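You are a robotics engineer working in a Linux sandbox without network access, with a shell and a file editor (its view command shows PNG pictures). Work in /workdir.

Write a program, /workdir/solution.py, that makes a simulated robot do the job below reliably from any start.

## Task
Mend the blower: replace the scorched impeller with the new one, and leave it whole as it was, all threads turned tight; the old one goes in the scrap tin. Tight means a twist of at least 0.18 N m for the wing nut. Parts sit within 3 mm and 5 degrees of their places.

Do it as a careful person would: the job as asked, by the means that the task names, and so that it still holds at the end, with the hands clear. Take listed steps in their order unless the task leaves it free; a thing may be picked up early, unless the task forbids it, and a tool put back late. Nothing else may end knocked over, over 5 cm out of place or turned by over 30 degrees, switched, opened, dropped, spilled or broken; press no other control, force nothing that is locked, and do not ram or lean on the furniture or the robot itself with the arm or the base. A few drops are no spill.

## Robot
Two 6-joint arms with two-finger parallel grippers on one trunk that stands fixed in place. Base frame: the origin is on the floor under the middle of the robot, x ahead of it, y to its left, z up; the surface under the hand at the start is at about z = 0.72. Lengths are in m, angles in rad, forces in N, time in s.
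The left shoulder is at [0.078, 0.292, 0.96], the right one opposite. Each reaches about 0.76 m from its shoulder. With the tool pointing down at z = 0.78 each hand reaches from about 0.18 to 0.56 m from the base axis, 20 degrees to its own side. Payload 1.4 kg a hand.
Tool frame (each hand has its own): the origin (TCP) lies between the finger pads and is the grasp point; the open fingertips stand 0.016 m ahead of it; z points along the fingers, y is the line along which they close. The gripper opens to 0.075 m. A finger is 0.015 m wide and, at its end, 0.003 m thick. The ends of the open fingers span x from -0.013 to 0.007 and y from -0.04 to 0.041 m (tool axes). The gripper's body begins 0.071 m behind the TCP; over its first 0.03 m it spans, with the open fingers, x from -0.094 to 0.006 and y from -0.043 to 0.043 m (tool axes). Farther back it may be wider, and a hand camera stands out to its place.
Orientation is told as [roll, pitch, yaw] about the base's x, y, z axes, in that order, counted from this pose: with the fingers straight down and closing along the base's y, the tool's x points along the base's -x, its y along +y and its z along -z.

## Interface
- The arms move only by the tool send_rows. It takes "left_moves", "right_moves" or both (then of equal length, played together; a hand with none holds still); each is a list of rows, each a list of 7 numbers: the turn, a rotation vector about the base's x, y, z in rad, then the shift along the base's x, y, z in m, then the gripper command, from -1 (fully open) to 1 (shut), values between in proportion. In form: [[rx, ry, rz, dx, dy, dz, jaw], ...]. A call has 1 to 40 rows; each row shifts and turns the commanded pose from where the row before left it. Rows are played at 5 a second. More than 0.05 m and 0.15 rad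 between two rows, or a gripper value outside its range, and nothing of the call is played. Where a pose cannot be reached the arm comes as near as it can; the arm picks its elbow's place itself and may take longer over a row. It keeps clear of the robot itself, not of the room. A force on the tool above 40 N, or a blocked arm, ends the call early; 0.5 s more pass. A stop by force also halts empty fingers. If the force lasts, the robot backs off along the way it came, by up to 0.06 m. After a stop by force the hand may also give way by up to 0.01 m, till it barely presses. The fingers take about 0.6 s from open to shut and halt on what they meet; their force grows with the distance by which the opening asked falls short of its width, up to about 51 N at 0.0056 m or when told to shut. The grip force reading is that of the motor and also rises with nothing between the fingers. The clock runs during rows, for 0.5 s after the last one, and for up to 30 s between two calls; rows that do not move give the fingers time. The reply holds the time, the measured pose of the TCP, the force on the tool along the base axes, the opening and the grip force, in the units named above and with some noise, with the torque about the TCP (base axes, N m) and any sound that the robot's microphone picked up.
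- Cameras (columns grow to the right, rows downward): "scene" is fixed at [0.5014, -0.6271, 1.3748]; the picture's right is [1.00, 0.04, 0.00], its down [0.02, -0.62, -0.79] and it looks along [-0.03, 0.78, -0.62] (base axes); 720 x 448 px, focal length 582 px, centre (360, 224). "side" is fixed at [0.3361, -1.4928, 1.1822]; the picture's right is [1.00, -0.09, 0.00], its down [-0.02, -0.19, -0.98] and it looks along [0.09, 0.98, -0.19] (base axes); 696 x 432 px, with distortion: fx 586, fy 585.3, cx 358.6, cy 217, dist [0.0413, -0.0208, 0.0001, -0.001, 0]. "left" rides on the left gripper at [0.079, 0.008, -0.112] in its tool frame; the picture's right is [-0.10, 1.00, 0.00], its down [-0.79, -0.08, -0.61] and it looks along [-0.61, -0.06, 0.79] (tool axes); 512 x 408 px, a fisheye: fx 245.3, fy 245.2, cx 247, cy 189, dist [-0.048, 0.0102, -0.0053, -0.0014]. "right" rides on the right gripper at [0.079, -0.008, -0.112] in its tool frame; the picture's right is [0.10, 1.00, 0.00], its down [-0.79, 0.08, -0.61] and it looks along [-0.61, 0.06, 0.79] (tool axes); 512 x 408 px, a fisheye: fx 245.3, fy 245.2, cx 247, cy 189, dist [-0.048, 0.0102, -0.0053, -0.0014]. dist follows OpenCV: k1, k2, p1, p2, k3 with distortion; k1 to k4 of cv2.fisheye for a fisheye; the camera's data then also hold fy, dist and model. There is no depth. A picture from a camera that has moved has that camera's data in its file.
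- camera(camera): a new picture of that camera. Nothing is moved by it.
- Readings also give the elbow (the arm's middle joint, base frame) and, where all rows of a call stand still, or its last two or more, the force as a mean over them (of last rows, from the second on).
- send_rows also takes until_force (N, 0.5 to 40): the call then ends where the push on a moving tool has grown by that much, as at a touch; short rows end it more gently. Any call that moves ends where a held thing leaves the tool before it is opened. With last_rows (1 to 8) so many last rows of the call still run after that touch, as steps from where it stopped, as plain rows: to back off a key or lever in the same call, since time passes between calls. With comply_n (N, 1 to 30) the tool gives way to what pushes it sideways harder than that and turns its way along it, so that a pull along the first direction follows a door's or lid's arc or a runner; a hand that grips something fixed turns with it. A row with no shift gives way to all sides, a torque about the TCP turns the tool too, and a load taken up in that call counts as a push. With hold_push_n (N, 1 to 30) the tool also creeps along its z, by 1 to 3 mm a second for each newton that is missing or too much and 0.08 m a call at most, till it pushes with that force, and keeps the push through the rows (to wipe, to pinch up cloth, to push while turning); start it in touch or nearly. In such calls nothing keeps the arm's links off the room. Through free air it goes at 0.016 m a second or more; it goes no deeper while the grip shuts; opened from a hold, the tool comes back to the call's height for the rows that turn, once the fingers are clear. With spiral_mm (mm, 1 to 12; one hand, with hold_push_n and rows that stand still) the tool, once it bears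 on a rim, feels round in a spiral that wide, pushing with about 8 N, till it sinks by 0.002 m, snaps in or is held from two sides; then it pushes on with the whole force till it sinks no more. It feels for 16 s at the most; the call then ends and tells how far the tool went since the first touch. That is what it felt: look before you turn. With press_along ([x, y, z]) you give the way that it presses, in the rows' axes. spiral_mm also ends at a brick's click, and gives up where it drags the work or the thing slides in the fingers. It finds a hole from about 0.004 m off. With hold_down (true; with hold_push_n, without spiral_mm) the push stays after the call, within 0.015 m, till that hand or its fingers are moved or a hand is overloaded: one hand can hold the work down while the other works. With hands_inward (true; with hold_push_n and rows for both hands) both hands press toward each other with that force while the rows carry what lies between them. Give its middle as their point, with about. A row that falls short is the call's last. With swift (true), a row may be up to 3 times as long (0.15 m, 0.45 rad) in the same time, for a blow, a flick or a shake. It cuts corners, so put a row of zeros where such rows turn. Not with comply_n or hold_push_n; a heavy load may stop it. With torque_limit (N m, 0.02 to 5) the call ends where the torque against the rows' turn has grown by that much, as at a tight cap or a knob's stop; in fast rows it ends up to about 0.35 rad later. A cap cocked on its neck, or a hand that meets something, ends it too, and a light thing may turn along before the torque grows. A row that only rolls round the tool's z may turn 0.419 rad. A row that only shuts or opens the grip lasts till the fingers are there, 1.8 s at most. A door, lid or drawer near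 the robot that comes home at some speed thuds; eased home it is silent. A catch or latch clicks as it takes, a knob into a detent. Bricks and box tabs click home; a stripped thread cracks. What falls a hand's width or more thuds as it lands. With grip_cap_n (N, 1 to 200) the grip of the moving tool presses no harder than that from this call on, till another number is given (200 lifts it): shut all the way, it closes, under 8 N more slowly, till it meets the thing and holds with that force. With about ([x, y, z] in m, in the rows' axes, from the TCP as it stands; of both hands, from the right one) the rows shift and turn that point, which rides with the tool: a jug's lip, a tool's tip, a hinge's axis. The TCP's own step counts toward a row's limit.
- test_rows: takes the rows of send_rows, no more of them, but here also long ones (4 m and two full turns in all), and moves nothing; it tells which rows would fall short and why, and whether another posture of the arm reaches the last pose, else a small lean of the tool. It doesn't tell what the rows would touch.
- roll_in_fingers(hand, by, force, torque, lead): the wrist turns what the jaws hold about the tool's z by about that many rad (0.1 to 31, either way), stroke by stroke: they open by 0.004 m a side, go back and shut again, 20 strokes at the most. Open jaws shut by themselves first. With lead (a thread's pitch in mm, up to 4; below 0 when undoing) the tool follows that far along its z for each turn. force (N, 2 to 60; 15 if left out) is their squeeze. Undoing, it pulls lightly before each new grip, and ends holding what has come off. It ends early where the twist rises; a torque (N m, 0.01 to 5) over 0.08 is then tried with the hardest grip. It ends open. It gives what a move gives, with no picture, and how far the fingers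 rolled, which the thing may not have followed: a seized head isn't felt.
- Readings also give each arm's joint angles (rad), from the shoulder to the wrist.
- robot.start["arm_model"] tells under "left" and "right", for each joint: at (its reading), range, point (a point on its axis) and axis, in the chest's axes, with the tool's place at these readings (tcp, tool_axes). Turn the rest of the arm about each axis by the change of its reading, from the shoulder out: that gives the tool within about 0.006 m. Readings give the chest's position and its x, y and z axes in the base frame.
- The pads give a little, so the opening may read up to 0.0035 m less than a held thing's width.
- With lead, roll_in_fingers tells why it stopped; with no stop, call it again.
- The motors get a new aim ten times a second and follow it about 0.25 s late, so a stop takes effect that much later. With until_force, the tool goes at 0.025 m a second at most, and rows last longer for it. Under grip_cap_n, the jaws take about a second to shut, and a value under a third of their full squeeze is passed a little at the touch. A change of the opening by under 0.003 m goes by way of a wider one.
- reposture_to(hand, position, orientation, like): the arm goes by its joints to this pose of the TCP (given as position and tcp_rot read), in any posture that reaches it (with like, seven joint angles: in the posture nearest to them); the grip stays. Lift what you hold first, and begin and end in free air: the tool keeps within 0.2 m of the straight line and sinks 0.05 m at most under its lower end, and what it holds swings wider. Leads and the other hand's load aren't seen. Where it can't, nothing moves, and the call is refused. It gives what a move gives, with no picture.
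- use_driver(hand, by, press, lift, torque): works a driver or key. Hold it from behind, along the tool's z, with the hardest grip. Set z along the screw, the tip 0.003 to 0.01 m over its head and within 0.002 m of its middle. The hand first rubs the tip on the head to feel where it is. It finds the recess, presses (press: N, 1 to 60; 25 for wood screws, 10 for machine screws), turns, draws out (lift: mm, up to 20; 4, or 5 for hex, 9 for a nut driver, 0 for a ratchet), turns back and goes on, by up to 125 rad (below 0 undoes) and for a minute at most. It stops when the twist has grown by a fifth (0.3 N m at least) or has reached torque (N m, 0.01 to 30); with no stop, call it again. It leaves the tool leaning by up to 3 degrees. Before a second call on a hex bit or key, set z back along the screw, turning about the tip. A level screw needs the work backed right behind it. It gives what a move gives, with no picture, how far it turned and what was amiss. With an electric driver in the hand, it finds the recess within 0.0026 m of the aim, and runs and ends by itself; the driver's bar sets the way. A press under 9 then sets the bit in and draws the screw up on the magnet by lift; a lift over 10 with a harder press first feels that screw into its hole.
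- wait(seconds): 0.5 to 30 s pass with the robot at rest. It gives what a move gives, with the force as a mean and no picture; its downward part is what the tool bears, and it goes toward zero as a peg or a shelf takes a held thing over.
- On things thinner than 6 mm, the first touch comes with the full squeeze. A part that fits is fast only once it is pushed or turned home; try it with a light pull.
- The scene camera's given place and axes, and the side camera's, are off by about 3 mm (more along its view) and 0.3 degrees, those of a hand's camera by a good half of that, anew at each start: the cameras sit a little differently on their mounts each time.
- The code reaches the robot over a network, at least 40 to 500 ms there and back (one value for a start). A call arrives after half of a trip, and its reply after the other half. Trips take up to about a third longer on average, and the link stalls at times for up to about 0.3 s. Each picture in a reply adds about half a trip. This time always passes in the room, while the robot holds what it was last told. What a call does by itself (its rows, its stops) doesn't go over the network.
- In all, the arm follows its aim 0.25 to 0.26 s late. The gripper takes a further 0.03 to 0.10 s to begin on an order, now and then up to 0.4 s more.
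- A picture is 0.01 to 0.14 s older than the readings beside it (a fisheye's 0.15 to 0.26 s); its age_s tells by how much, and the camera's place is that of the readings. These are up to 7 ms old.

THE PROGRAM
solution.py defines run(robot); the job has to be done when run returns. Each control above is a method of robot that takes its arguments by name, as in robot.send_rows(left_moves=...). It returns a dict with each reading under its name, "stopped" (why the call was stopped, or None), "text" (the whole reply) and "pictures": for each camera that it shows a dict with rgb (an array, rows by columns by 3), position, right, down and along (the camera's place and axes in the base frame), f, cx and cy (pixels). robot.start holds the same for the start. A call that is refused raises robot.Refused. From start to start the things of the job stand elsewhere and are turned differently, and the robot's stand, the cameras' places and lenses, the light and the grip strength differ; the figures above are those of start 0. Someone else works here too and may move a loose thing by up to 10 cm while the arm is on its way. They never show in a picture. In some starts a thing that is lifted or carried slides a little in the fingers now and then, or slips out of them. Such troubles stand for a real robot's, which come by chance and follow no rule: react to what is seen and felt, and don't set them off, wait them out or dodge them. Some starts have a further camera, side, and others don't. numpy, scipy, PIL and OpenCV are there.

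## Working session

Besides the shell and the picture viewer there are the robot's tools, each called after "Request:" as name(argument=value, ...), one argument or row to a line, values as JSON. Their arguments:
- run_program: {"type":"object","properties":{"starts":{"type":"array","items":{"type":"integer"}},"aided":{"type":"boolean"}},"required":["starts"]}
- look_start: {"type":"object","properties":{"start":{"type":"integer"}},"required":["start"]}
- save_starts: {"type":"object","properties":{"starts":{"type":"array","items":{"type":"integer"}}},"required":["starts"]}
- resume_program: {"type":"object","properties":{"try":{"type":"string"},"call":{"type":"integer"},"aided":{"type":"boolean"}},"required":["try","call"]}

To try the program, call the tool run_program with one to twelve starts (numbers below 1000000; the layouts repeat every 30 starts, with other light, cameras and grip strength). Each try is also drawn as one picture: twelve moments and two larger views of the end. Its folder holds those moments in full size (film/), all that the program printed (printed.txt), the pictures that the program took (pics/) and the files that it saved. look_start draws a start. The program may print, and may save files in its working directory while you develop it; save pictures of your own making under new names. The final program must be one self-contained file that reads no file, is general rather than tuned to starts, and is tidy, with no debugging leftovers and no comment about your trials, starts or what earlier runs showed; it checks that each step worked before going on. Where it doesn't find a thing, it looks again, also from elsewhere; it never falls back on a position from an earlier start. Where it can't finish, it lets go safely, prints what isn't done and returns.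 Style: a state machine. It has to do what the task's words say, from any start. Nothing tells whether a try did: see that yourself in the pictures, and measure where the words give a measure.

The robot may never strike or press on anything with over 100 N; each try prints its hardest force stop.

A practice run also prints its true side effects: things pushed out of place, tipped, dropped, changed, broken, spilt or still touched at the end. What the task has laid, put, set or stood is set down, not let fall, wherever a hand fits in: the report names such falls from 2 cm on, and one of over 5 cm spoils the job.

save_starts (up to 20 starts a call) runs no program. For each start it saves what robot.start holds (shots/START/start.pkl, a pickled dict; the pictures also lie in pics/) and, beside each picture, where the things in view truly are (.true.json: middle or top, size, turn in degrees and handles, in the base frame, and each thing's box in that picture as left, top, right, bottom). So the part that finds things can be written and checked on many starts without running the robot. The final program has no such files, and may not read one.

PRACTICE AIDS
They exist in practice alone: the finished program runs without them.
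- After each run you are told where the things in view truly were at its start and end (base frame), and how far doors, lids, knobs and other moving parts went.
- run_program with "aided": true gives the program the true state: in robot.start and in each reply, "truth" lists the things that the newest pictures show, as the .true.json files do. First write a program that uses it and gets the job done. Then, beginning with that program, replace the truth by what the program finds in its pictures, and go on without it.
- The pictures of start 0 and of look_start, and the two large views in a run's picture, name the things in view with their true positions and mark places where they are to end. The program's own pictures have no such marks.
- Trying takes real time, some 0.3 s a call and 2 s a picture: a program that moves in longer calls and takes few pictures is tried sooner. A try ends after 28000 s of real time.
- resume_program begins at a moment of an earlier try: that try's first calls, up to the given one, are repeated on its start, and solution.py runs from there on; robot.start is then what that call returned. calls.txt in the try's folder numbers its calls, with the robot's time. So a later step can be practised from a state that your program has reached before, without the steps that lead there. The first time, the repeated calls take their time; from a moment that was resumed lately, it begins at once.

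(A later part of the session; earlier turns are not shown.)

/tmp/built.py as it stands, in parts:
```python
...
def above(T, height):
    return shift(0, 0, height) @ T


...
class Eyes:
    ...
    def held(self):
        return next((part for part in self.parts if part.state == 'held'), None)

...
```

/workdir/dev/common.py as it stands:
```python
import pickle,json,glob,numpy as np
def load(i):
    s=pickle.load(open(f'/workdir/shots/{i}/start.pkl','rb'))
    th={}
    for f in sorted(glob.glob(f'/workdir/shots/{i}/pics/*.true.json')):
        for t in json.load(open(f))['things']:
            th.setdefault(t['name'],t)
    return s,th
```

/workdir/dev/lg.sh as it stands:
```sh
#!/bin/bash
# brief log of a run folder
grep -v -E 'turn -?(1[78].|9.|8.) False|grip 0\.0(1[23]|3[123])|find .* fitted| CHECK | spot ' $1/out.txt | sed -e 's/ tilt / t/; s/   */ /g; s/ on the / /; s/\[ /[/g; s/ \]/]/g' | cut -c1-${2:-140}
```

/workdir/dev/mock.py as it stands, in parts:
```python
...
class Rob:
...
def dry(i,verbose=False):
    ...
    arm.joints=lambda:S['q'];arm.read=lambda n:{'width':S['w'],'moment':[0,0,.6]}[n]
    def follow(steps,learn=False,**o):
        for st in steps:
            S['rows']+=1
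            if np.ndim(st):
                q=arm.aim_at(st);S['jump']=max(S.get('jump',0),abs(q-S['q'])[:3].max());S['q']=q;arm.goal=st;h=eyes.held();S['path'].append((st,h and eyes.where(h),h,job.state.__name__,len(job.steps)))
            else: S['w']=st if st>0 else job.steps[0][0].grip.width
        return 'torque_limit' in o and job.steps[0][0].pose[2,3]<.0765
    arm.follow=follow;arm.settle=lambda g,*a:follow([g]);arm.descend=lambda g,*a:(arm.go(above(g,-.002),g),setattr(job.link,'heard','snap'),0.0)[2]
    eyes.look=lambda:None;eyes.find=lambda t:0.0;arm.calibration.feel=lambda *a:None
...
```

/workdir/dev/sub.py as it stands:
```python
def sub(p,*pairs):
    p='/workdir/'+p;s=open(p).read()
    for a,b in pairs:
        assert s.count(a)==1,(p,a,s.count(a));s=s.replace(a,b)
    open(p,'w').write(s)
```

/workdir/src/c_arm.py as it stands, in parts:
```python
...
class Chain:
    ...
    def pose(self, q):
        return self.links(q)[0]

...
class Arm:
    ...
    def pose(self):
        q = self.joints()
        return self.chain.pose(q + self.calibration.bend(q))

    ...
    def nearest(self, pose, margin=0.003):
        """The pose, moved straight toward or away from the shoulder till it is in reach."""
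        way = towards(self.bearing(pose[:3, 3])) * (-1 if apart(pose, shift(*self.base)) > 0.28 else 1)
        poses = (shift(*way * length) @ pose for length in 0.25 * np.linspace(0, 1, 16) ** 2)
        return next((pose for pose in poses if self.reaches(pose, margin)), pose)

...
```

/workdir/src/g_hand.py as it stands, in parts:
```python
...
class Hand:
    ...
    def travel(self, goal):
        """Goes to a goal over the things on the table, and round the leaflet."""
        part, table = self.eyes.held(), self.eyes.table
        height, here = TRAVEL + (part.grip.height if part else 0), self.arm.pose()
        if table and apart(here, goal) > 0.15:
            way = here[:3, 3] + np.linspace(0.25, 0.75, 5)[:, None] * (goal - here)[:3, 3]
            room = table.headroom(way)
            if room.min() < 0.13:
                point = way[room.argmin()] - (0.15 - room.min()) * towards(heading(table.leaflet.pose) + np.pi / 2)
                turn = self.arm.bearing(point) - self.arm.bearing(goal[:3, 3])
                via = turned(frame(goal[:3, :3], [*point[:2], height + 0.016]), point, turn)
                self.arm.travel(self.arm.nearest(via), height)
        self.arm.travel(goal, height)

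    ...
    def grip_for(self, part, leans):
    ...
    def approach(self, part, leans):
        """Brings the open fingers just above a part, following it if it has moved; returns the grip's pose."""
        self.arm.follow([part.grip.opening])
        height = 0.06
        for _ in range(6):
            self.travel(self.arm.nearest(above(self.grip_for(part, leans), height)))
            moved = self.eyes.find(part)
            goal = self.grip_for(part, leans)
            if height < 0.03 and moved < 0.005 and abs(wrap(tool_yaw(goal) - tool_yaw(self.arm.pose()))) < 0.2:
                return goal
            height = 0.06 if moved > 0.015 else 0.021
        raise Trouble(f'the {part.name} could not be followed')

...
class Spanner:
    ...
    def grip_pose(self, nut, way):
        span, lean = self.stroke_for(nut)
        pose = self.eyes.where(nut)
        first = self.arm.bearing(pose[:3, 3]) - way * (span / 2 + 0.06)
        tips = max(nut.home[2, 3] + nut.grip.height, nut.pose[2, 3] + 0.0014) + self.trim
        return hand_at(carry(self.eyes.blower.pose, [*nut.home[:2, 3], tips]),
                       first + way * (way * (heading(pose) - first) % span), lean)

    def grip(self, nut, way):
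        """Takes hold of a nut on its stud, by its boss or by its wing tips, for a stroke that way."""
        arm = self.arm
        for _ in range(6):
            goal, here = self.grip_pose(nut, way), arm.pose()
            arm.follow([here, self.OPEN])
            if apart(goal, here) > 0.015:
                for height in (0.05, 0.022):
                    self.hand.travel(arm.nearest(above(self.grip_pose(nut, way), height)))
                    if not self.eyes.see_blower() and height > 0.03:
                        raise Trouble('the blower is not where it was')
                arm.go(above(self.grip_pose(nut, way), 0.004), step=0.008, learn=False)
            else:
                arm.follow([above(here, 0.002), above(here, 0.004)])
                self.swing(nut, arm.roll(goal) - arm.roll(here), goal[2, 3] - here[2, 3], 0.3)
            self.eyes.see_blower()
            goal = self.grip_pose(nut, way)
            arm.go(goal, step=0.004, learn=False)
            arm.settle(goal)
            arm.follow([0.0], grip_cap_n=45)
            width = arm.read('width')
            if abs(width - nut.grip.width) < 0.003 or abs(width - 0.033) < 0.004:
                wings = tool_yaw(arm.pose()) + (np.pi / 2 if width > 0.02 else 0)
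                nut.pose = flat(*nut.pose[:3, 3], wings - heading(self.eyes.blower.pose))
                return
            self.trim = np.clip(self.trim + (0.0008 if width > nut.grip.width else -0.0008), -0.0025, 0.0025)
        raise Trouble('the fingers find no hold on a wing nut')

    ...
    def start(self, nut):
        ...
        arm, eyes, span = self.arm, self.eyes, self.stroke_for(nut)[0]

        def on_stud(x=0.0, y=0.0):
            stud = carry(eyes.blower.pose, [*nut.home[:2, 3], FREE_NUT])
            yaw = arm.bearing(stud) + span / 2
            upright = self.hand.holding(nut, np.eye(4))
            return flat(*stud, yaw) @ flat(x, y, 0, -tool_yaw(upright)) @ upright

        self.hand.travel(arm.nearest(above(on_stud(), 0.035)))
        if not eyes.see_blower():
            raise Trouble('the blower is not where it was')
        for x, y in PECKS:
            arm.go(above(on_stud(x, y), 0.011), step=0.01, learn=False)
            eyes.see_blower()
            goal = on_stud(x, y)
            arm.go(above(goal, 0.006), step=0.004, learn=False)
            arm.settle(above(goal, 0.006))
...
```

```bash
cd /workdir/dev; python - <<'E'
from sub import sub
sub('src/g_hand.py',
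("""        \"\"\"Goes to a goal over the things on the table, and round the leaflet.\"\"\"
        part, table = self.eyes.held(), self.eyes.table
""","""        \"\"\"Goes as near to a goal as the arm reaches, over the things on the table and round the leaflet.\"\"\"
        part, table, goal = self.eyes.held(), self.eyes.table, self.arm.nearest(goal)
"""),
("self.travel(self.arm.nearest(above(self.grip_for(part, leans), height)))","self.travel(above(self.grip_for(part, leans), height))"),
("self.hand.travel(arm.nearest(above(self.grip_pose(nut, way), height)))","self.hand.travel(above(self.grip_pose(nut, way), height))"),
("self.hand.travel(arm.nearest(above(on_stud(), 0.035)))","self.hand.travel(above(on_stud(), 0.035))"))
sub('dev/mock.py',("""    def follow(steps,learn=False,**o):
""","""    def follow(steps,learn=False,**o):
        if 'torque_limit' in o and job.steps[0][0].pose[2,3]<.0765: return True
"""),("        return 'torque_limit' in o and job.steps[0][0].pose[2,3]<.0765\n",""))
E
time python mock.py 24 21 11 3 0
```

```text
24 3232 0.44 [(179, 'deli', 5), (162, 'deli', 4), (100, 'take', 4), (175, 'deli', 4)] [(38, 30), (41, 52), (41, -2), (37, -7)] 
21 3054 0.48 [(38, 'deli', 6), (4, 'deli', 7), (27, 'deli', 9), (40, 'deli', 3)] [(42, 22), (25, 46), (23, 14), (24, 7)] 
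11 3504 0.46 [(128, 'take', 5), (93, 'deli', 6), (81, 'take', 1), (158, 'deli', 4)] [(38, 23), (42, 43), (42, -3), (35, 1)] 
3 3138 0.44 [(83, 'take', 5), (76, 'take', 5), (41, 'deli', 9), (116, 'deli', 4)] [(23, 60), (27, 70), (31, 30), (29, 21)] 
0 3274 0.32 [(51, 'take', 3), (42, 'deli', 7), (41, 'take', 5), (93, 'deli', 2)] [(32, 49), (43, 32), (26, 9), (26, 18)] 
real	0m38.635s
user	0m38.072s
sys	0m0.390s
```

Request:
run_program(
  starts=[13,14,16,21,22,23,24,25,26,27,28,29],
  aided=true,
)

```text
start 13: the program ran to its end; ended at 2056 s after 1345 calls; force stops 0; side effects: none; picture: runs/021_start13/film.png
truly, at the start (base frame, m): blower body middle [0.411, 0.036, 0.762], turned -31.0 degrees; blue fan cover middle [0.401, 0.019, 0.799], turned -31.0 degrees; finger guard middle [0.401, 0.019, 0.804], turned -31.0 degrees; impeller middle [0.326, 0.35, 0.745], turned 131.0 degrees; wing nut middle [0.34, 0.057, 0.805], turned -31.0 degrees; wing nut middle [0.463, -0.018, 0.805], turned -31.0 degrees; scorched impeller middle [0.401, 0.019, 0.787], turned -31.0 degrees; scrap tin top [0.684, -0.048, 0.724], turned -63.0 degrees; spares board middle [0.266, 0.296, 0.724], turned -21.0 degrees; leaflet middle [0.681, 0.232, 0.853], turned -46.0 degrees
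truly, at the end (base frame, m): blower body middle [0.412, 0.035, 0.762], turned -31.0 degrees; blue fan cover middle [0.402, 0.02, 0.799], turned -31.0 degrees; finger guard middle [0.402, 0.02, 0.804], turned -31.0 degrees; impeller middle [0.402, 0.019, 0.787], turned 104.0 degrees; wing nut middle [0.34, 0.057, 0.805], turned 4.0 degrees; wing nut middle [0.463, -0.018, 0.805], turned -39.0 degrees; scorched impeller middle [0.683, -0.045, 0.743], turned -115.0 degrees; scrap tin top [0.686, -0.049, 0.724], turned -63.0 degrees; spares board middle [0.266, 0.296, 0.724], turned -21.0 degrees

start 14: the program ran to its end; ended at 2419 s after 1697 calls; force stops 0; side effects: blower nut is still touched; picture: runs/021_start14/film.png
truly, at the start (base frame, m): blower body middle [0.433, 0.122, 0.762], turned -18.0 degrees; blue fan cover middle [0.427, 0.104, 0.799], turned -18.0 degrees; finger guard middle [0.427, 0.104, 0.804], turned -18.0 degrees; impeller middle [0.227, 0.393, 0.747], turned 0.0 degrees; wing nut middle [0.359, 0.127, 0.805], turned -18.0 degrees; wing nut middle [0.496, 0.082, 0.805], turned -18.0 degrees; scorched impeller middle [0.427, 0.104, 0.787], turned -18.0 degrees; scrap tin top [0.64, -0.023, 0.724], turned -66.0 degrees; spares board middle [0.247, 0.335, 0.724], turned -55.0 degrees; take-away box right back ear middle [0.322, 0.02, 0.611], turned to 0.0 degrees (shut 90.0, open 0.0); leaflet middle [0.652, 0.288, 0.853], turned -51.0 degrees; take-away box right side middle [0.241, 0.101, 0.611], turned to 0.0 degrees (shut 90.0, open 0.0); take-away box right lid wing middle [0.41, -0.054, 0.611], turned to 0.0 degrees (shut 90.0, open 0.0); take-away box right front ear middle [0.159, 0.183, 0.611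], turned to -0.0 degrees (shut 90.0, open 0.0); serving board middle [0.127, 0.375, 0.615], turned -45.0 degrees; scrap tin middle [0.64, -0.023, 0.737], turned -66.0 degrees
truly, at the end (base frame, m): blower body middle [0.433, 0.122, 0.762], turned -19.0 degrees; blue fan cover middle [0.427, 0.104, 0.799], turned -19.0 degrees; finger guard middle [0.428, 0.104, 0.804], turned -19.0 degrees; impeller middle [0.427, 0.104, 0.787], turned -109.0 degrees; wing nut middle [0.359, 0.127, 0.805], turned -2.0 degrees; wing nut middle [0.495, 0.081, 0.81], turned -110.0 degrees; scorched impeller middle [0.637, -0.022, 0.743], turned -119.0 degrees; scrap tin top [0.64, -0.023, 0.724], turned -66.0 degrees; scrap tin middle [0.64, -0.023, 0.737], turned -66.0 degrees; leaflet middle [0.652, 0.288, 0.853], turned -51.0 degrees; take-away box right lid wing middle [0.41, -0.054, 0.611], turned to 0.0 degrees (shut 90.0, open 0.0); take-away box right back ear middle [0.322, 0.02, 0.611], turned to 0.0 degrees (shut 90.0, open 0.0); sauce board middle [0.633, -0.131, 0.614], turned -45.0 degrees; take-away box right side middle [0.241, 0.101, 0.611], turned to 0.0 degrees (shut 90.0, open 0.0); spares board middle [0.247, 0.335, 0.724], turned -55.0 degrees; take-away box right front ear middle [0.159, 0.183, 0.611], turned to -0.0 degrees (shut 90.0, open 0.0)
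truly, parts that move: take-away box right back ear turns from 90 (shut) to 0 (open) degrees: 0 at the start, 0 to 0 on the way, 0 at the end; take-away box right side turns from 90 (shut) to 0 (open) degrees: 0 at the start, 0 to 0 on the way, 0 at the end; take-away box right lid wing turns from 90 (shut) to 0 (open) degrees: 0 at the start, 0 to 0 on the way, 0 at the end; take-away box right front ear turns from 90 (shut) to 0 (open) degrees: -0 at the start, -0 to -0 on the way, -0 at the end

start 16: the program ran to its end; ended at 1591 s after 989 calls; force stops 0; side effects: none; picture: runs/021_start16/film.png
truly, at the start (base frame, m): blower body middle [0.426, 0.038, 0.762], turned -41.0 degrees; blue fan cover middle [0.414, 0.024, 0.799], turned -41.0 degrees; finger guard middle [0.414, 0.024, 0.804], turned -41.0 degrees; impeller middle [0.354, 0.346, 0.745], turned 50.0 degrees; wing nut middle [0.359, 0.071, 0.805], turned -41.0 degrees; wing nut middle [0.468, -0.023, 0.805], turned -41.0 degrees; scorched impeller middle [0.414, 0.024, 0.787], turned -41.0 degrees; scrap tin top [0.666, -0.044, 0.724], turned -45.0 degrees; spares board middle [0.337, 0.265, 0.724], turned -33.0 degrees; scrap tin middle [0.666, -0.044, 0.737], turned -45.0 degrees; leaflet middle [0.692, 0.194, 0.853], turned -49.0 degrees
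truly, at the end (base frame, m): blower body middle [0.426, 0.038, 0.762], turned -41.0 degrees; blue fan cover middle [0.414, 0.023, 0.799], turned -41.0 degrees; finger guard middle [0.414, 0.024, 0.804], turned -41.0 degrees; impeller middle [0.414, 0.024, 0.787], turned 4.0 degrees; wing nut middle [0.359, 0.071, 0.805], turned -4.0 degrees; wing nut middle [0.224, 0.134, 0.729], turned -111.0 degrees; scorched impeller middle [0.661, -0.046, 0.743], turned -121.0 degrees; scrap tin top [0.666, -0.044, 0.724], turned -45.0 degrees; spares board middle [0.337, 0.265, 0.724], turned -33.0 degrees

start 21: the program ran to its end; ended at 2282 s after 1360 calls; force stops 0; side effects: none; picture: runs/021_start21/film.png
truly, at the start (base frame, m): blower body middle [0.395, 0.035, 0.762], turned -19.0 degrees; blue fan cover middle [0.389, 0.017, 0.799], turned -19.0 degrees; finger guard middle [0.389, 0.017, 0.804], turned -19.0 degrees; impeller middle [0.299, 0.218, 0.747], turned -64.0 degrees; wing nut middle [0.321, 0.04, 0.805], turned -19.0 degrees; wing nut middle [0.457, -0.006, 0.805], turned -19.0 degrees; scorched impeller middle [0.389, 0.017, 0.787], turned -19.0 degrees; scrap tin top [0.714, -0.021, 0.724], turned -17.0 degrees; spares board middle [0.297, 0.284, 0.724], turned -36.0 degrees; take-away box right side middle [0.276, 0.066, 0.611], turned to 0.0 degrees (shut 90.0, open 0.0); take-away box right front ear middle [0.195, 0.148, 0.611], turned to -0.0 degrees (shut 90.0, open 0.0); leaflet middle [0.547, 0.375, 0.853], turned -53.0 degrees; take-away box right back ear middle [0.357, -0.015, 0.611], turned to 0.0 degrees (shut 90.0, open 0.0); take-away box right lid wing middle [0.446, -0.089, 0.611], turned to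 0.0 degrees (shut 90.0, open 0.0)
truly, at the end (base frame, m): blower body middle [0.395, 0.035, 0.762], turned -19.0 degrees; blue fan cover middle [0.389, 0.017, 0.799], turned -19.0 degrees; finger guard middle [0.389, 0.017, 0.804], turned -19.0 degrees; impeller middle [0.388, 0.017, 0.787], turned -64.0 degrees; wing nut middle [0.32, 0.041, 0.805], turned -9.0 degrees; wing nut middle [0.257, 0.435, 0.729], turned 59.0 degrees; scorched impeller middle [0.709, -0.021, 0.743], turned -73.0 degrees; scrap tin top [0.714, -0.021, 0.724], turned -17.0 degrees; spares board middle [0.297, 0.284, 0.724], turned -36.0 degrees; leaflet middle [0.547, 0.375, 0.853], turned -53.0 degrees; take-away box right front ear middle [0.195, 0.148, 0.611], turned to -0.0 degrees (shut 90.0, open 0.0); take-away box right side middle [0.276, 0.066, 0.611], turned to 0.0 degrees (shut 90.0, open 0.0)
truly, parts that move: take-away box right side turns from 90 (shut) to 0 (open) degrees: 0 at the start, 0 to 0 on the way, 0 at the end; take-away box right front ear turns from 90 (shut) to 0 (open) degrees: -0 at the start, -0 to -0 on the way, -0 at the end; take-away box right back ear turns from 90 (shut) to 0 (open) degrees: 0 at the start, 0 to 0 on the way, 0 at the end; take-away box right lid wing turns from 90 (shut) to 0 (open) degrees: 0 at the start, 0 to 0 on the way, 0 at the end

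start 22: the program ran to its end; ended at 1108 s after 594 calls; force stops 0; side effects: none; picture: runs/021_start22/film.png
truly, at the start (base frame, m): blower body middle [0.41, 0.148, 0.762], turned -34.0 degrees; blue fan cover middle [0.4, 0.133, 0.799], turned -34.0 degrees; finger guard middle [0.4, 0.133, 0.804], turned -34.0 degrees; impeller middle [0.265, 0.424, 0.747], turned -102.0 degrees; wing nut middle [0.34, 0.172, 0.805], turned -34.0 degrees; wing nut middle [0.46, 0.093, 0.805], turned -34.0 degrees; scorched impeller middle [0.4, 0.133, 0.787], turned -34.0 degrees; scrap tin top [0.678, 0.027, 0.724], turned -49.0 degrees; spares board middle [0.293, 0.357, 0.724], turned -35.0 degrees; take-away box right side middle [0.276, 0.137, 0.611], turned to 0.0 degrees (shut 90.0, open 0.0); leaflet middle [0.632, 0.341, 0.853], turned -42.0 degrees; take-away box right front ear middle [0.195, 0.218, 0.611], turned to -0.0 degrees (shut 90.0, open 0.0); take-away box right back ear middle [0.357, 0.056, 0.611], turned to 0.0 degrees (shut 90.0, open 0.0); take-away box right lid wing middle [0.446, -0.018, 0.611], turned to 0.0 degrees (shut 90.0, open 0.0)
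truly, at the end (base frame, m): blower body middle [0.41, 0.148, 0.762], turned -34.0 degrees; blue fan cover middle [0.399, 0.133, 0.799], turned -34.0 degrees; finger guard middle [0.399, 0.133, 0.804], turned -34.0 degrees; impeller middle [0.4, 0.133, 0.787], turned 146.0 degrees; wing nut middle [0.266, 0.232, 0.729], turned 26.0 degrees; wing nut middle [0.211, 0.487, 0.729], turned 94.0 degrees; scorched impeller middle [0.674, 0.03, 0.743], turned -112.0 degrees; scrap tin top [0.678, 0.027, 0.724], turned -49.0 degrees; spares board middle [0.293, 0.357, 0.724], turned -35.0 degrees; take-away box right front ear middle [0.195, 0.218, 0.611], turned to -0.0 degrees (shut 90.0, open 0.0); take-away box right side middle [0.276, 0.137, 0.611], turned to 0.0 degrees (shut 90.0, open 0.0); take-away box right back ear middle [0.357, 0.056, 0.611], turned to 0.0 degrees (shut 90.0, open 0.0); take-away box right lid wing middle [0.446, -0.018, 0.611], turned to 0.0 degrees (shut 90.0, open 0.0); leaflet middle [0.632, 0.341, 0.853], turned -42.0 degrees
truly, parts that move: take-away box right side turns from 90 (shut) to 0 (open) degrees: 0 at the start, 0 to 0 on the way, 0 at the end; take-away box right front ear turns from 90 (shut) to 0 (open) degrees: -0 at the start, -0 to -0 on the way, -0 at the end; take-away box right back ear turns from 90 (shut) to 0 (open) degrees: 0 at the start, 0 to 0 on the way, 0 at the end; take-away box right lid wing turns from 90 (shut) to 0 (open) degrees: 0 at the start, 0 to 0 on the way, 0 at the end

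start 23: the program ran to its end; ended at 1699 s after 933 calls; force stops 0; side effects: none; picture: runs/021_start23/film.png
truly, at the start (base frame, m): blower body middle [0.435, 0.094, 0.762], turned -78.0 degrees; blue fan cover middle [0.416, 0.09, 0.799], turned -78.0 degrees; finger guard middle [0.416, 0.09, 0.804], turned -78.0 degrees; impeller middle [0.326, 0.388, 0.739], turned -148.0 degrees; wing nut middle [0.401, 0.161, 0.805], turned -78.0 degrees; wing nut middle [0.431, 0.02, 0.805], turned -78.0 degrees; scorched impeller middle [0.416, 0.09, 0.787], turned -78.0 degrees; scrap tin top [0.687, -0.066, 0.724], turned -38.0 degrees; spares board middle [0.243, 0.279, 0.724], turned -59.0 degrees; leaflet middle [0.631, 0.254, 0.853], turned -45.0 degrees
truly, at the end (base frame, m): blower body middle [0.434, 0.094, 0.762], turned -79.0 degrees; blue fan cover middle [0.415, 0.089, 0.799], turned -79.0 degrees; finger guard middle [0.416, 0.089, 0.804], turned -79.0 degrees; impeller middle [0.416, 0.09, 0.787], turned -123.0 degrees; wing nut middle [0.401, 0.161, 0.805], turned -158.0 degrees; wing nut middle [0.43, 0.02, 0.805], turned -179.0 degrees; scorched impeller middle [0.678, -0.066, 0.743], turned -166.0 degrees; scrap tin top [0.688, -0.066, 0.724], turned -38.0 degrees; spares board middle [0.243, 0.279, 0.724], turned -59.0 degrees; leaflet middle [0.631, 0.254, 0.853], turned -45.0 degrees

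start 24: the program ran to its end; ended at 2377 s after 1640 calls; force stops 1, the hardest at 40 N; side effects: none; picture: runs/021_start24/film.png
truly, at the start (base frame, m): blower body middle [0.57, 0.123, 0.762], turned -95.0 degrees; blue fan cover middle [0.551, 0.125, 0.799], turned -95.0 degrees; finger guard middle [0.551, 0.125, 0.804], turned -95.0 degrees; impeller middle [0.416, 0.096, 0.739], turned -60.0 degrees; wing nut middle [0.558, 0.196, 0.805], turned -95.0 degrees; wing nut middle [0.544, 0.053, 0.805], turned -95.0 degrees; scorched impeller middle [0.551, 0.125, 0.787], turned -95.0 degrees; scrap tin top [0.628, -0.155, 0.724], turned -88.0 degrees; spares board middle [0.527, 0.389, 0.724], turned -110.0 degrees
truly, at the end (base frame, m): blower body middle [0.57, 0.123, 0.762], turned -96.0 degrees; blue fan cover middle [0.55, 0.125, 0.799], turned -96.0 degrees; finger guard middle [0.551, 0.125, 0.804], turned -96.0 degrees; impeller middle [0.551, 0.125, 0.787], turned -50.0 degrees; wing nut middle [0.558, 0.197, 0.805], turned 33.0 degrees; wing nut middle [0.544, 0.054, 0.805], turned 92.0 degrees; scorched impeller middle [0.621, -0.157, 0.743], turned 143.0 degrees; scrap tin top [0.628, -0.155, 0.724], turned -88.0 degrees; spares board middle [0.527, 0.389, 0.724], turned -110.0 degrees
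truly, parts that move: smoker lid turns from 0 (shut) to 102 (open) degrees: -0 at the start, -0 to -0 on the way, -0 at the end

start 25: the program ran to its end; ended at 1031 s after 719 calls; force stops 0; side effects: none; picture: runs/021_start25/film.png
truly, at the start (base frame, m): blower body middle [0.412, 0.062, 0.762], turned -16.0 degrees; blue fan cover middle [0.407, 0.044, 0.799], turned -16.0 degrees; finger guard middle [0.407, 0.044, 0.804], turned -16.0 degrees; impeller middle [0.284, 0.214, 0.747], turned -40.0 degrees; wing nut middle [0.338, 0.064, 0.805], turned -16.0 degrees; wing nut middle [0.477, 0.024, 0.805], turned -16.0 degrees; scorched impeller middle [0.407, 0.044, 0.787], turned -16.0 degrees; scrap tin top [0.687, -0.019, 0.724], turned -65.0 degrees; spares board middle [0.307, 0.282, 0.724], turned -42.0 degrees; leaflet middle [0.58, 0.384, 0.853], turned -45.0 degrees; scrap tin middle [0.687, -0.019, 0.737], turned -65.0 degrees
truly, at the end (base frame, m): blower body middle [0.413, 0.062, 0.762], turned -16.0 degrees; blue fan cover middle [0.407, 0.044, 0.799], turned -16.0 degrees; finger guard middle [0.407, 0.044, 0.804], turned -16.0 degrees; impeller middle [0.407, 0.044, 0.787], turned 29.0 degrees; wing nut middle [0.239, 0.127, 0.729], turned -113.0 degrees; wing nut middle [0.532, 0.18, 0.729], turned -36.0 degrees; scorched impeller middle [0.68, -0.013, 0.743], turned -113.0 degrees; scrap tin top [0.687, -0.019, 0.724], turned -65.0 degrees; spares board middle [0.307, 0.283, 0.724], turned -42.0 degrees; leaflet middle [0.58, 0.384, 0.853], turned -45.0 degrees

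start 26: the program ran to its end; ended at 1511 s after 911 calls; force stops 0; side effects: none; picture: runs/021_start26/film.png
truly, at the start (base frame, m): blower body middle [0.449, 0.083, 0.762], turned -72.0 degrees; blue fan cover middle [0.431, 0.077, 0.799], turned -72.0 degrees; finger guard middle [0.431, 0.077, 0.804], turned -72.0 degrees; impeller middle [0.318, 0.343, 0.747], turned -137.0 degrees; wing nut middle [0.408, 0.145, 0.805], turned -72.0 degrees; wing nut middle [0.453, 0.008, 0.805], turned -72.0 degrees; scorched impeller middle [0.431, 0.077, 0.787], turned -72.0 degrees; scrap tin top [0.705, -0.042, 0.724], turned -60.0 degrees; spares board middle [0.28, 0.319, 0.724], turned -80.0 degrees; leaflet middle [0.624, 0.347, 0.853], turned -37.0 degrees; scrap tin middle [0.705, -0.042, 0.737], turned -60.0 degrees
truly, at the end (base frame, m): blower body middle [0.449, 0.082, 0.762], turned -72.0 degrees; blue fan cover middle [0.431, 0.075, 0.799], turned -72.0 degrees; finger guard middle [0.43, 0.075, 0.804], turned -72.0 degrees; impeller middle [0.431, 0.076, 0.787], turned -162.0 degrees; wing nut middle [0.408, 0.145, 0.805], turned -21.0 degrees; wing nut middle [0.453, 0.008, 0.805], turned 4.0 degrees; scorched impeller middle [0.696, -0.038, 0.743], turned -164.0 degrees; scrap tin top [0.705, -0.042, 0.724], turned -60.0 degrees; spares board middle [0.28, 0.319, 0.724], turned -80.0 degrees; leaflet middle [0.624, 0.347, 0.853], turned -37.0 degrees

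start 27: the program ran to its end; ended at 1010 s after 735 calls; force stops 0; side effects: none; picture: runs/021_start27/film.png
truly, at the start (base frame, m): blower body middle [0.442, 0.055, 0.762], turned 3.0 degrees; blue fan cover middle [0.443, 0.036, 0.799], turned 3.0 degrees; finger guard middle [0.443, 0.036, 0.804], turned 3.0 degrees; impeller middle [0.285, 0.269, 0.747], turned -145.0 degrees; wing nut middle [0.371, 0.032, 0.805], turned 3.0 degrees; wing nut middle [0.515, 0.04, 0.805], turned 3.0 degrees; scorched impeller middle [0.443, 0.036, 0.787], turned 3.0 degrees; scrap tin top [0.683, -0.055, 0.724], turned -37.0 degrees; spares board middle [0.234, 0.273, 0.724], turned -5.0 degrees; take-away box right back ear middle [0.357, -0.015, 0.611], turned to 0.0 degrees (shut 90.0, open 0.0); take-away box right lid wing middle [0.446, -0.089, 0.611], turned to 0.0 degrees (shut 90.0, open 0.0); take-away box right side middle [0.276, 0.066, 0.611], turned to 0.0 degrees (shut 90.0, open 0.0); take-away box right front ear middle [0.195, 0.148, 0.611], turned to -0.0 degrees (shut 90.0, open 0.0); scrap tin middle [0.683, -0.055, 0.737], turned -37.0 degrees; serving board middle [0.163, 0.339, 0.615], turned -45.0 degrees
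truly, at the end (base frame, m): blower body middle [0.442, 0.055, 0.762], turned 3.0 degrees; blue fan cover middle [0.442, 0.036, 0.799], turned 3.0 degrees; finger guard middle [0.442, 0.035, 0.804], turned 3.0 degrees; impeller middle [0.443, 0.036, 0.787], turned -132.0 degrees; wing nut middle [0.344, 0.568, 0.729], turned 19.0 degrees; wing nut middle [0.26, 0.113, 0.729], turned -69.0 degrees; scorched impeller middle [0.676, -0.055, 0.743], turned -76.0 degrees; scrap tin top [0.684, -0.055, 0.724], turned -37.0 degrees; spares board middle [0.234, 0.273, 0.724], turned -5.0 degrees; take-away box right front ear middle [0.195, 0.148, 0.611], turned to -0.0 degrees (shut 90.0, open 0.0); serving board middle [0.163, 0.339, 0.615], turned -45.0 degrees; take-away box right side middle [0.276, 0.066, 0.611], turned to 0.0 degrees (shut 90.0, open 0.0); take-away box right back ear middle [0.357, -0.015, 0.611], turned to 0.0 degrees (shut 90.0, open 0.0)
truly, parts that move: take-away box right back ear turns from 90 (shut) to 0 (open) degrees: 0 at the start, 0 to 0 on the way, 0 at the end; take-away box right lid wing turns from 90 (shut) to 0 (open) degrees: 0 at the start, 0 to 0 on the way, 0 at the end; take-away box right side turns from 90 (shut) to 0 (open) degrees: 0 at the start, 0 to 0 on the way, 0 at the end; take-away box right front ear turns from 90 (shut) to 0 (open) degrees: -0 at the start, -0 to -0 on the way, -0 at the end

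start 28: the program ran to its end; ended at 1590 s after 899 calls; force stops 0; side effects: none; picture: runs/021_start28/film.png
truly, at the start (base frame, m): blower body middle [0.41, 0.109, 0.762], turned -57.0 degrees; blue fan cover middle [0.394, 0.099, 0.799], turned -57.0 degrees; finger guard middle [0.394, 0.099, 0.804], turned -57.0 degrees; impeller middle [0.333, 0.388, 0.739], turned -133.0 degrees; wing nut middle [0.355, 0.159, 0.805], turned -57.0 degrees; wing nut middle [0.433, 0.038, 0.805], turned -57.0 degrees; scorched impeller middle [0.394, 0.099, 0.787], turned -57.0 degrees; scrap tin top [0.647, -0.024, 0.724], turned -54.0 degrees; spares board middle [0.229, 0.311, 0.724], turned -8.0 degrees; leaflet middle [0.621, 0.298, 0.853], turned -45.0 degrees; scrap tin middle [0.647, -0.024, 0.737], turned -54.0 degrees
truly, at the end (base frame, m): blower body middle [0.41, 0.108, 0.762], turned -57.0 degrees; blue fan cover middle [0.395, 0.097, 0.799], turned -58.0 degrees; finger guard middle [0.394, 0.097, 0.804], turned -58.0 degrees; impeller middle [0.394, 0.098, 0.787], turned -148.0 degrees; wing nut middle [0.355, 0.158, 0.805], turned -102.0 degrees; wing nut middle [0.433, 0.037, 0.805], turned 165.0 degrees; scorched impeller middle [0.637, -0.019, 0.743], turned -164.0 degrees; scrap tin top [0.647, -0.024, 0.724], turned -54.0 degrees; spares board middle [0.229, 0.311, 0.724], turned -8.0 degrees; leaflet middle [0.621, 0.298, 0.853], turned -45.0 degrees

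start 29: the program ran to its end; ended at 1493 s after 760 calls; force stops 0; side effects: none; picture: runs/021_start29/film.png
truly, at the start (base frame, m): blower body middle [0.411, 0.101, 0.762], turned -35.0 degrees; blue fan cover middle [0.4, 0.085, 0.799], turned -35.0 degrees; finger guard middle [0.4, 0.085, 0.804], turned -35.0 degrees; impeller middle [0.322, 0.418, 0.747], turned -19.0 degrees; wing nut middle [0.341, 0.126, 0.805], turned -35.0 degrees; wing nut middle [0.459, 0.044, 0.805], turned -35.0 degrees; scorched impeller middle [0.4, 0.085, 0.787], turned -35.0 degrees; scrap tin top [0.674, 0.034, 0.724], turned -60.0 degrees; spares board middle [0.279, 0.397, 0.724], turned -31.0 degrees; take-away box right side middle [0.276, 0.137, 0.611], turned to 0.0 degrees (shut 90.0, open 0.0); take-away box right front ear middle [0.195, 0.218, 0.611], turned to -0.0 degrees (shut 90.0, open 0.0); take-away box right lid wing middle [0.446, -0.018, 0.611], turned to 0.0 degrees (shut 90.0, open 0.0); take-away box right back ear middle [0.357, 0.056, 0.611], turned to 0.0 degrees (shut 90.0, open 0.0); leaflet middle [0.681, 0.325, 0.853], turned -46.0 degrees; scrap tin middle [0.674, 0.034, 0.737], turned -60.0 degrees
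truly, at the end (base frame, m): blower body middle [0.411, 0.101, 0.762], turned -35.0 degrees; blue fan cover middle [0.4, 0.085, 0.799], turned -35.0 degrees; finger guard middle [0.4, 0.085, 0.804], turned -36.0 degrees; impeller middle [0.4, 0.085, 0.787], turned -80.0 degrees; wing nut middle [0.341, 0.126, 0.805], turned 16.0 degrees; wing nut middle [0.287, 0.232, 0.729], turned 29.0 degrees; scorched impeller middle [0.675, 0.037, 0.743], turned -113.0 degrees; scrap tin top [0.674, 0.034, 0.724], turned -60.0 degrees; spares board middle [0.279, 0.397, 0.724], turned -31.0 degrees; take-away box right front ear middle [0.195, 0.218, 0.611], turned to -0.0 degrees (shut 90.0, open 0.0); take-away box right side middle [0.276, 0.137, 0.611], turned to 0.0 degrees (shut 90.0, open 0.0); take-away box right back ear middle [0.357, 0.056, 0.611], turned to 0.0 degrees (shut 90.0, open 0.0); take-away box right lid wing middle [0.446, -0.018, 0.611], turned to 0.0 degrees (shut 90.0, open 0.0); leaflet middle [0.681, 0.325, 0.853], turned -46.0 degrees; scrap tin middle [0.674, 0.034, 0.737], turned -60.0 degrees
truly, parts that move: take-away box right side turns from 90 (shut) to 0 (open) degrees: 0 at the start, 0 to 0 on the way, 0 at the end; take-away box right front ear turns from 90 (shut) to 0 (open) degrees: -0 at the start, -0 to -0 on the way, -0 at the end; take-away box right lid wing turns from 90 (shut) to 0 (open) degrees: 0 at the start, 0 to 0 on the way, 0 at the end; take-away box right back ear turns from 90 (shut) to 0 (open) degrees: 0 at the start, 0 to 0 on the way, 0 at the end
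```

```bash
cd /workdir/runs; for d in 021_*; do echo "== $d $(tail -1 $d/out.txt)"; awk '/TAKE|DELIVER|CHECK [a-z]/{s=$0} /^Trouble/{print "   " s " :: " $0} /Traceback|Error/{print}' $d/out.txt | sed -e 's/ on the / /' | uniq -c | cut -c1-150; done
```

```text
== 021_start13 [1345 2056] END cpu 59
      1    [683 1019] DELIVER finger guard blower 3 :: Trouble: the finger guard does not go into its place.
== 021_start14 [1697 2419] END cpu 81
      1    [429 686] DELIVER scorched impeller in the tin 6 :: Trouble: the scrap tin is not where it was.
      1    [745 1235] DELIVER wing nut blower 1 :: Trouble: a wing nut does not get tight.
      1    [934 1476] DELIVER wing nut blower 1 :: Trouble: a wing nut does not get tight.
      1    [1134 1724] DELIVER wing nut blower 1 :: Trouble: a wing nut does not get tight.
      1    [1326 1963] DELIVER wing nut blower 1 :: Trouble: a wing nut does not get tight.
      1    [1516 2200] DELIVER wing nut blower 1 :: Trouble: a wing nut does not get tight.
== 021_start16 [989 1591] END cpu 53
      1    [556 841] DELIVER fan cover table 7 :: Trouble: the left arm was stopped: stopped in row 9 (left hand): the held thing left the tool; the c
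      1    [611 924] DELIVER scorched impeller in the tin 6 :: Trouble: the scorched impeller did not come to rest in the tin.
      1    [937 1488] TAKE wing nut blower 1 :: Trouble: the left arm was stopped: left hand out of reach, approached as far as the arm can.
      1    [949 1510] TAKE wing nut blower 1 :: Trouble: the left arm was stopped: left hand out of reach, approached as far as the arm can.
      1    [961 1534] TAKE wing nut blower 1 :: Trouble: the left arm was stopped: left hand out of reach, approached as far as the arm can.
      1    [973 1558] TAKE wing nut blower 1 :: Trouble: the left arm was stopped: left hand out of reach, approached as far as the arm can.
      1    [985 1582] TAKE wing nut blower 1 :: Trouble: the left arm was stopped: left hand out of reach, approached as far as the arm can.
== 021_start21 [1360 2282] END cpu 69
      1    [579 1004] DELIVER finger guard blower 3 :: Trouble: the finger guard does not go into its place.
      1    [757 1270] DELIVER finger guard blower 3 :: Trouble: the finger guard does not go into its place.
      1    [936 1536] DELIVER finger guard blower 3 :: Trouble: the finger guard does not go into its place.
      1    [1308 2183] TAKE wing nut blower 1 :: Trouble: the left arm was stopped: left hand out of reach, approached as far as the arm can.
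      1    [1320 2206] TAKE wing nut blower 1 :: Trouble: the left arm was stopped: left hand out of reach, approached as far as the arm can.
      1    [1332 2229] TAKE wing nut blower 1 :: Trouble: the left arm was stopped: left hand out of reach, approached as far as the arm can.
      1    [1344 2251] TAKE wing nut blower 1 :: Trouble: the left arm was stopped: left hand out of reach, approached as far as the arm can.
      1    [1356 2274] TAKE wing nut blower 1 :: Trouble: the left arm was stopped: left hand out of reach, approached as far as the arm can.
== 021_start22 [594 1108] END cpu 42
      1    [542 1005] TAKE wing nut blower 2 :: Trouble: the left arm was stopped: left hand out of reach, approached as far as the arm can.
      1    [554 1030] TAKE wing nut blower 2 :: Trouble: the left arm was stopped: left hand out of reach, approached as far as the arm can.
      1    [566 1054] TAKE wing nut blower 2 :: Trouble: the left arm was stopped: left hand out of reach, approached as far as the arm can.
      1    [578 1077] TAKE wing nut blower 2 :: Trouble: the left arm was stopped: left hand out of reach, approached as far as the arm can.
      1    [590 1101] TAKE wing nut blower 2 :: Trouble: the left arm was stopped: left hand out of reach, approached as far as the arm can.
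== 021_start23 [933 1699] END cpu 46
== 021_start24 [1640 2376] END cpu 69
      1    [50 87] TAKE wing nut table 10 :: Trouble: the left arm was stopped: stopped in row 4 (left hand): the held thing left the tool; the comman
      1    [377 522] DELIVER wing nut table 10 :: Trouble: the wing nut did not come to rest on the table.
      1    [723 1017] TAKE scorched impeller in the tin 6 :: Trouble: the fingers met something at the scorched impeller.
      1    [770 1085] TAKE new impeller blower 5 :: Trouble: the fingers met something at the new impeller.
      1    [944 1315] TAKE wing nut blower 2 :: Trouble: the fingers met something at the wing nut.
      1    [967 1349] TAKE wing nut blower 2 :: Trouble: the fingers met something at the wing nut.
      1    [989 1382] TAKE wing nut blower 2 :: Trouble: the fingers met something at the wing nut.
      1    [1030 1441] DELIVER wing nut blower 2 :: Trouble: the left arm was stopped: stopped in row 2 (left hand): the force on the tool passed its 
== 021_start25 [719 1031] END cpu 46
      1    [623 881] TAKE wing nut blower 2 :: Trouble: the left arm was stopped: left hand out of reach, approached as far as the arm can.
      1    [635 902] TAKE wing nut blower 2 :: Trouble: the left arm was stopped: left hand out of reach, approached as far as the arm can.
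      1    [647 924] TAKE wing nut blower 2 :: Trouble: the fingers met something at the wing nut.
      1    [669 959] TAKE wing nut blower 2 :: Trouble: the fingers met something at the wing nut.
      1    [693 997] TAKE wing nut blower 2 :: Trouble: the wing nut has moved.
== 021_start26 [911 1511] END cpu 48
== 021_start27 [735 1010] END cpu 45
      5    [721 992] TAKE wing nut blower 2 :: Trouble: the left arm was stopped: left hand out of reach, approached as far as the arm can.
== 021_start28 [899 1590] END cpu 47
== 021_start29 [760 1492] END cpu 44
      1    [708 1387] TAKE wing nut blower 1 :: Trouble: the left arm was stopped: left hand out of reach, approached as far as the arm can.
      1    [720 1411] TAKE wing nut blower 1 :: Trouble: the left arm was stopped: left hand out of reach, approached as far as the arm can.
      1    [732 1436] TAKE wing nut blower 1 :: Trouble: the left arm was stopped: left hand out of reach, approached as far as the arm can.
      1    [744 1460] TAKE wing nut blower 1 :: Trouble: the left arm was stopped: left hand out of reach, approached as far as the arm can.
      1    [756 1484] TAKE wing nut blower 1 :: Trouble: the left arm was stopped: left hand out of reach, approached as far as the arm can.
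```

```bash
cd /workdir/dev
cat > tr.sh <<'E'
#!/bin/bash
cd /workdir/runs; for d in $1_*; do echo "== $d $(tail -1 $d/out.txt)"; awk '/TAKE|DELIVER|CHECK [a-z]|SURVEY|CALIB/{s=$0} /^Trouble|^Not done/{print "   " s " :: " $0} /Traceback|Error/{print}' $d/out.txt | sed -e 's/ on the / /; s/Trouble: //; s/the left arm was stopped: //' | cut -c1-130; done
E
chmod +x tr.sh; cat > seg.sh <<'E'
#!/bin/bash
# seg.sh run from to [width]
./lg.sh /workdir/runs/$1 ${4:-140} | awk -v a=$2 -v b=$3 '/^\[/{n=substr($1,2)+0} n>=a&&n<=b'
E
chmod +x seg.sh; ./seg.sh 021_start13 660 900 | grep -v '>' | head -90
```

```text
[660 986] find fan cover loose 1.9 true [-0.9 -0.5 70.] yaw 179 t0 err [0.2 1.9 -0.7] 1deg slant 0.5
CHECK [3.4 -8.5 -2.8 -0.6 1.4 -0.7]
[660 986] TAKE finger guard blower 3
[663 995] find finger guard loose 0.6 true [399.4 -540.5 0.] yaw -4 t0 err [13.6 18.7 0.4] 0deg slant 1.1
[665 997] find finger guard loose 0.6 true [399.4 -540.5 0.] yaw -4 t0 err [13. 18.8 0.4] 0deg slant 1.2
[673 1007] met 0.5 miss [0.3 -1. 3.5] F [-3.2, -2.6, 2.6]
[680 1014] find finger guard loose 1.7 true [399.4 -540.5 0.] yaw -4 t0 err [11.3 18.8 1.2] 0deg slant 1.2
[681 1016] grip 0.0577 40.3 miss [-0.5 -0.6 -1.4] tipB [412.5 -521. 4.]
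[683 1019] held finger guard grip pt [0.2 -0.2 14.9] ytilt -0.9 true [400.8 -535. 38.] yaw -4 t1 err [11. 18.1 1.4] 0deg slant 1.7
[683 1019] DELIVER finger guard blower 3
[685 1026] held finger guard grip pt [-1.2 0.6 15.5] ytilt 0.2 true [3.3 -1.5 115.] yaw -180 t1 err [-2.2 2.5 0.5] -1deg slant 4.9
[687 1029] held finger guard grip pt [-1.2 0.8 15.5] ytilt 0.3 true [3.8 -2.4 87.] yaw -180 t4 err [-1.6 1.4 3.5] -0deg slant 0.9
[695 1039] met 7.2 miss [0.8 -0.9 6.7] F [1.2, -0.2, 5.7]
[698 1042] held finger guard grip pt [-1.2 0.8 15.5] ytilt 0.4 true [2.4 -2.1 86.] yaw -179 t5 err [-1.1 2.5 4.8] -1deg slant 0.3
[706 1054] met 7.4 miss [0.9 -0.2 10.4] F [-0.4, -0.1, 6.3]
[709 1057] held finger guard grip pt [-1.2 0.9 15.5] ytilt 0.4 true [4.6 -1.9 86.] yaw -179 t4 err [-1.7 4. 3.8] -1deg slant 0.5
[717 1068] met 12.0 miss [1.3 1. 7.2] F [0.9, -0.9, 4.2]
[720 1071] held finger guard grip pt [-1.2 0.9 15.5] ytilt 0.6 true [3.8 -2.4 87.] yaw -179 t5 err [-1.5 0.6 3.7] -1deg slant 0.5
[726 1079] met 12.1 miss [-0.6 0.9 7.9] F [-1.0, 0.9, 3.3]
[729 1082] held finger guard grip pt [-1.2 1.1 15.5] ytilt 0.8 true [4.8 -4.1 88.] yaw -179 t5 err [-2. 4.5 5.2] -1deg slant 0.2
[735 1091] met 12.8 miss [0.8 -1.6 9.4] F [-0.6, 0.8, 5.3]
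[738 1094] held finger guard grip pt [-1.2 0.9 15.4] ytilt 1.0 true [2.7 -0.7 88.] yaw -179 t5 err [-2.1 0.6 3.4] -1deg slant 0.6
[744 1103] met 7.7 miss [-0. -0.9 10.7] F [0.1, -0.4, 6.0]
[747 1106] held finger guard grip pt [-1.2 0.7 15.4] ytilt 0.8 true [4.3 -3.3 84.] yaw -179 t5 err [-1.2 3.4 5.2] -1deg slant 0.3
[751 1113] met 13.8 miss [-1. 0.9 9.6] F [-0.9, 1.1, 5.4]
[754 1116] held finger guard grip pt [-1.2 0.7 15.4] ytilt 0.7 true [0.2 -2.2 89.] yaw -179 t4 err [-1.9 3.3 3.9] -1deg slant 0.3
[762 1127] met 7.9 miss [1.5 1.4 10.9] F [0.8, -0.3, 6.2]
[765 1131] held finger guard grip pt [-1.2 0.8 15.4] ytilt 0.9 true [2.2 0.2 86.] yaw -179 t4 err [-1.4 2.6 4.] -1deg slant 0.6
[772 1140] met 15.5 miss [-0. -0.9 9.6] F [-0.2, -0.1, 5.5]
[775 1143] held finger guard grip pt [-1. 0.8 15.5] ytilt 0.9 true [3.9 -4.6 87.] yaw -179 t3 err [-1.9 0.7 2.5] -1deg slant 1.0
[783 1154] met 12.9 miss [-1.9 0.6 9.8] F [-0.1, -1.0, 6.1]
[786 1158] held finger guard grip pt [-1.1 1. 15.5] ytilt 1.1 true [6. -2.2 91.] yaw -179 t4 err [-2. 4.2 3.8] -2deg slant 0.8
[793 1167] met 15.7 miss [0.9 -0.4 8.8] F [0.3, -0.9, 4.9]
[796 1170] held finger guard grip pt [-1. 0.8 15.6] ytilt 1.0 true [-1.2 -1.9 87.] yaw -179 t4 err [-2.2 0.4 4.3] -1deg slant 0.1
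[801 1177] met 12.5 miss [-2.2 0.9 8.9] F [-0.4, 0.7, 5.4]
[804 1181] held finger guard grip pt [-1. 0.8 15.6] ytilt 1.0 true [7.2 -6.2 86.] yaw -179 t4 err [-0.9 4.4 3.6] -1deg slant 0.9
[811 1190] met 13.6 miss [-0.6 0.9 8.2] F [-2.0, 0.4, 4.2]
[814 1193] held finger guard grip pt [-1. 0.8 15.5] ytilt 0.9 true [-0.9 -0.5 88.] yaw -179 t4 err [-1.9 3.7 2.8] -1deg slant 0.5
[821 1202] met 15.6 miss [0.2 -0.8 9.7] F [4.6, -2.5, 7.4]
Trouble: the finger guard does not go into its place.
[822 1204] RECOVER finger guard blower 3
[825 1213] held finger guard grip pt [-0.6 0.5 15.8] ytilt 0.7 true [397.5 -539.3 33.] yaw -3 t4 err [10.4 15.7 2.2] -1deg slant 0.6
[829 1220] met 3.1 miss [-2.4 -2.8 6.1] F [-3.4, -5.7, 5.3]
[832 1224] TAKE finger guard blower 3
[835 1227] find finger guard loose 1.5 true [398.7 -537.4 0.] yaw -3 t0 err [10. 16.5 0.8] 0deg slant 1.2
[837 1229] find finger guard loose 2.3 true [398.7 -537.4 0.] yaw -3 t0 err [7.7 16.8 0.6] -0deg slant 1.1
[841 1235] met 0.1 miss [0.1 0.4 6.1] F [0.4, 0.9, 3.6]
[848 1242] find finger guard loose 0.3 true [398.7 -537.4 0.] yaw -3 t0 err [7.6 16.5 0.7] -0deg slant 1.1
[849 1244] grip 0.0578 40.4 miss [-0.1 -0.9 -0.1] tipB [406. -519.7 5.]
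[851 1247] held finger guard grip pt [0.2 -0.2 16.1] ytilt -0.8 true [398. -534.3 39.] yaw -4 t1 err [7.5 15.9 1.9] 1deg slant 1.4
[851 1247] DELIVER finger guard blower 3
[853 1254] held finger guard grip pt [0.3 -0.2 16.1] ytilt -0.5 true [1.9 -1.2 116.] yaw -180 t1 err [-1. 0.6 1.3] -0deg slant 1.0
[855 1256] held finger guard grip pt [-0.4 -0.2 15.9] ytilt -0.6 true [1.9 -1.2 91.] yaw -180 t1 err [-0.8 2. 1.7] -0deg slant 3.3
[864 1268] met 0.7 miss [-0.6 -0.6 6.7] F [3.5, -1.9, 3.6]
[868 1272] find finger guard loose 0.5 true [0.5 -0.9 74.] yaw -180 t0 err [-0.5 1.4 0.8] -0deg slant 3.4
CHECK [-59.8 -6.4 -1.5 0. 0.6 0.8]
[868 1272] TAKE wing nut blower 2
[871 1279] find wing nut loose 0.6 true [17.4 -161. 0.] yaw 171 t0 err [5. 2.8 -1.5] 1deg slant 0.0
[873 1281] find wing nut loose 0.5 true [17.4 -161. 0.] yaw 171 t0 err [5.3 2.4 -1.5] -3deg slant 0.0
[877 1287] met 0.4 miss [-0.4 0.8 3.4] F [-4.0, 1.4, 3.0]
[884 1294] find wing nut loose 1.6 true [17.4 -161. 0.] yaw 171 t0 err [4. 3.5 -1.1] 1deg slant 0.0
[887 1299] held wing nut grip pt [0.7 -0. 17.7] ytilt -0.0 true [18.5 -162.7 44.] yaw 171 t1 err [2.8 3.4 -1.4] 1deg slant 0.4
[887 1299] DELIVER wing nut blower 2
[889 1304] held wing nut grip pt [0.7 -0. 17.7] ytilt -0.0 true [72.5 1.6 115.] yaw -95 t1 err [0.6 -1.1 1.3] 1deg slant 0.1
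[891 1306] held wing nut grip pt [0.8 -0.1 17.6] ytilt -0.0 true [71.7 1.1 92.] yaw -95 t1 err [-0.1 -1.1 0.8] 1deg slant 0.0
[896 1314] met -0.1 miss [-0.1 0.2 5.9] F [-0.7, -0.6, 5.5]
[900 1323] free False
```

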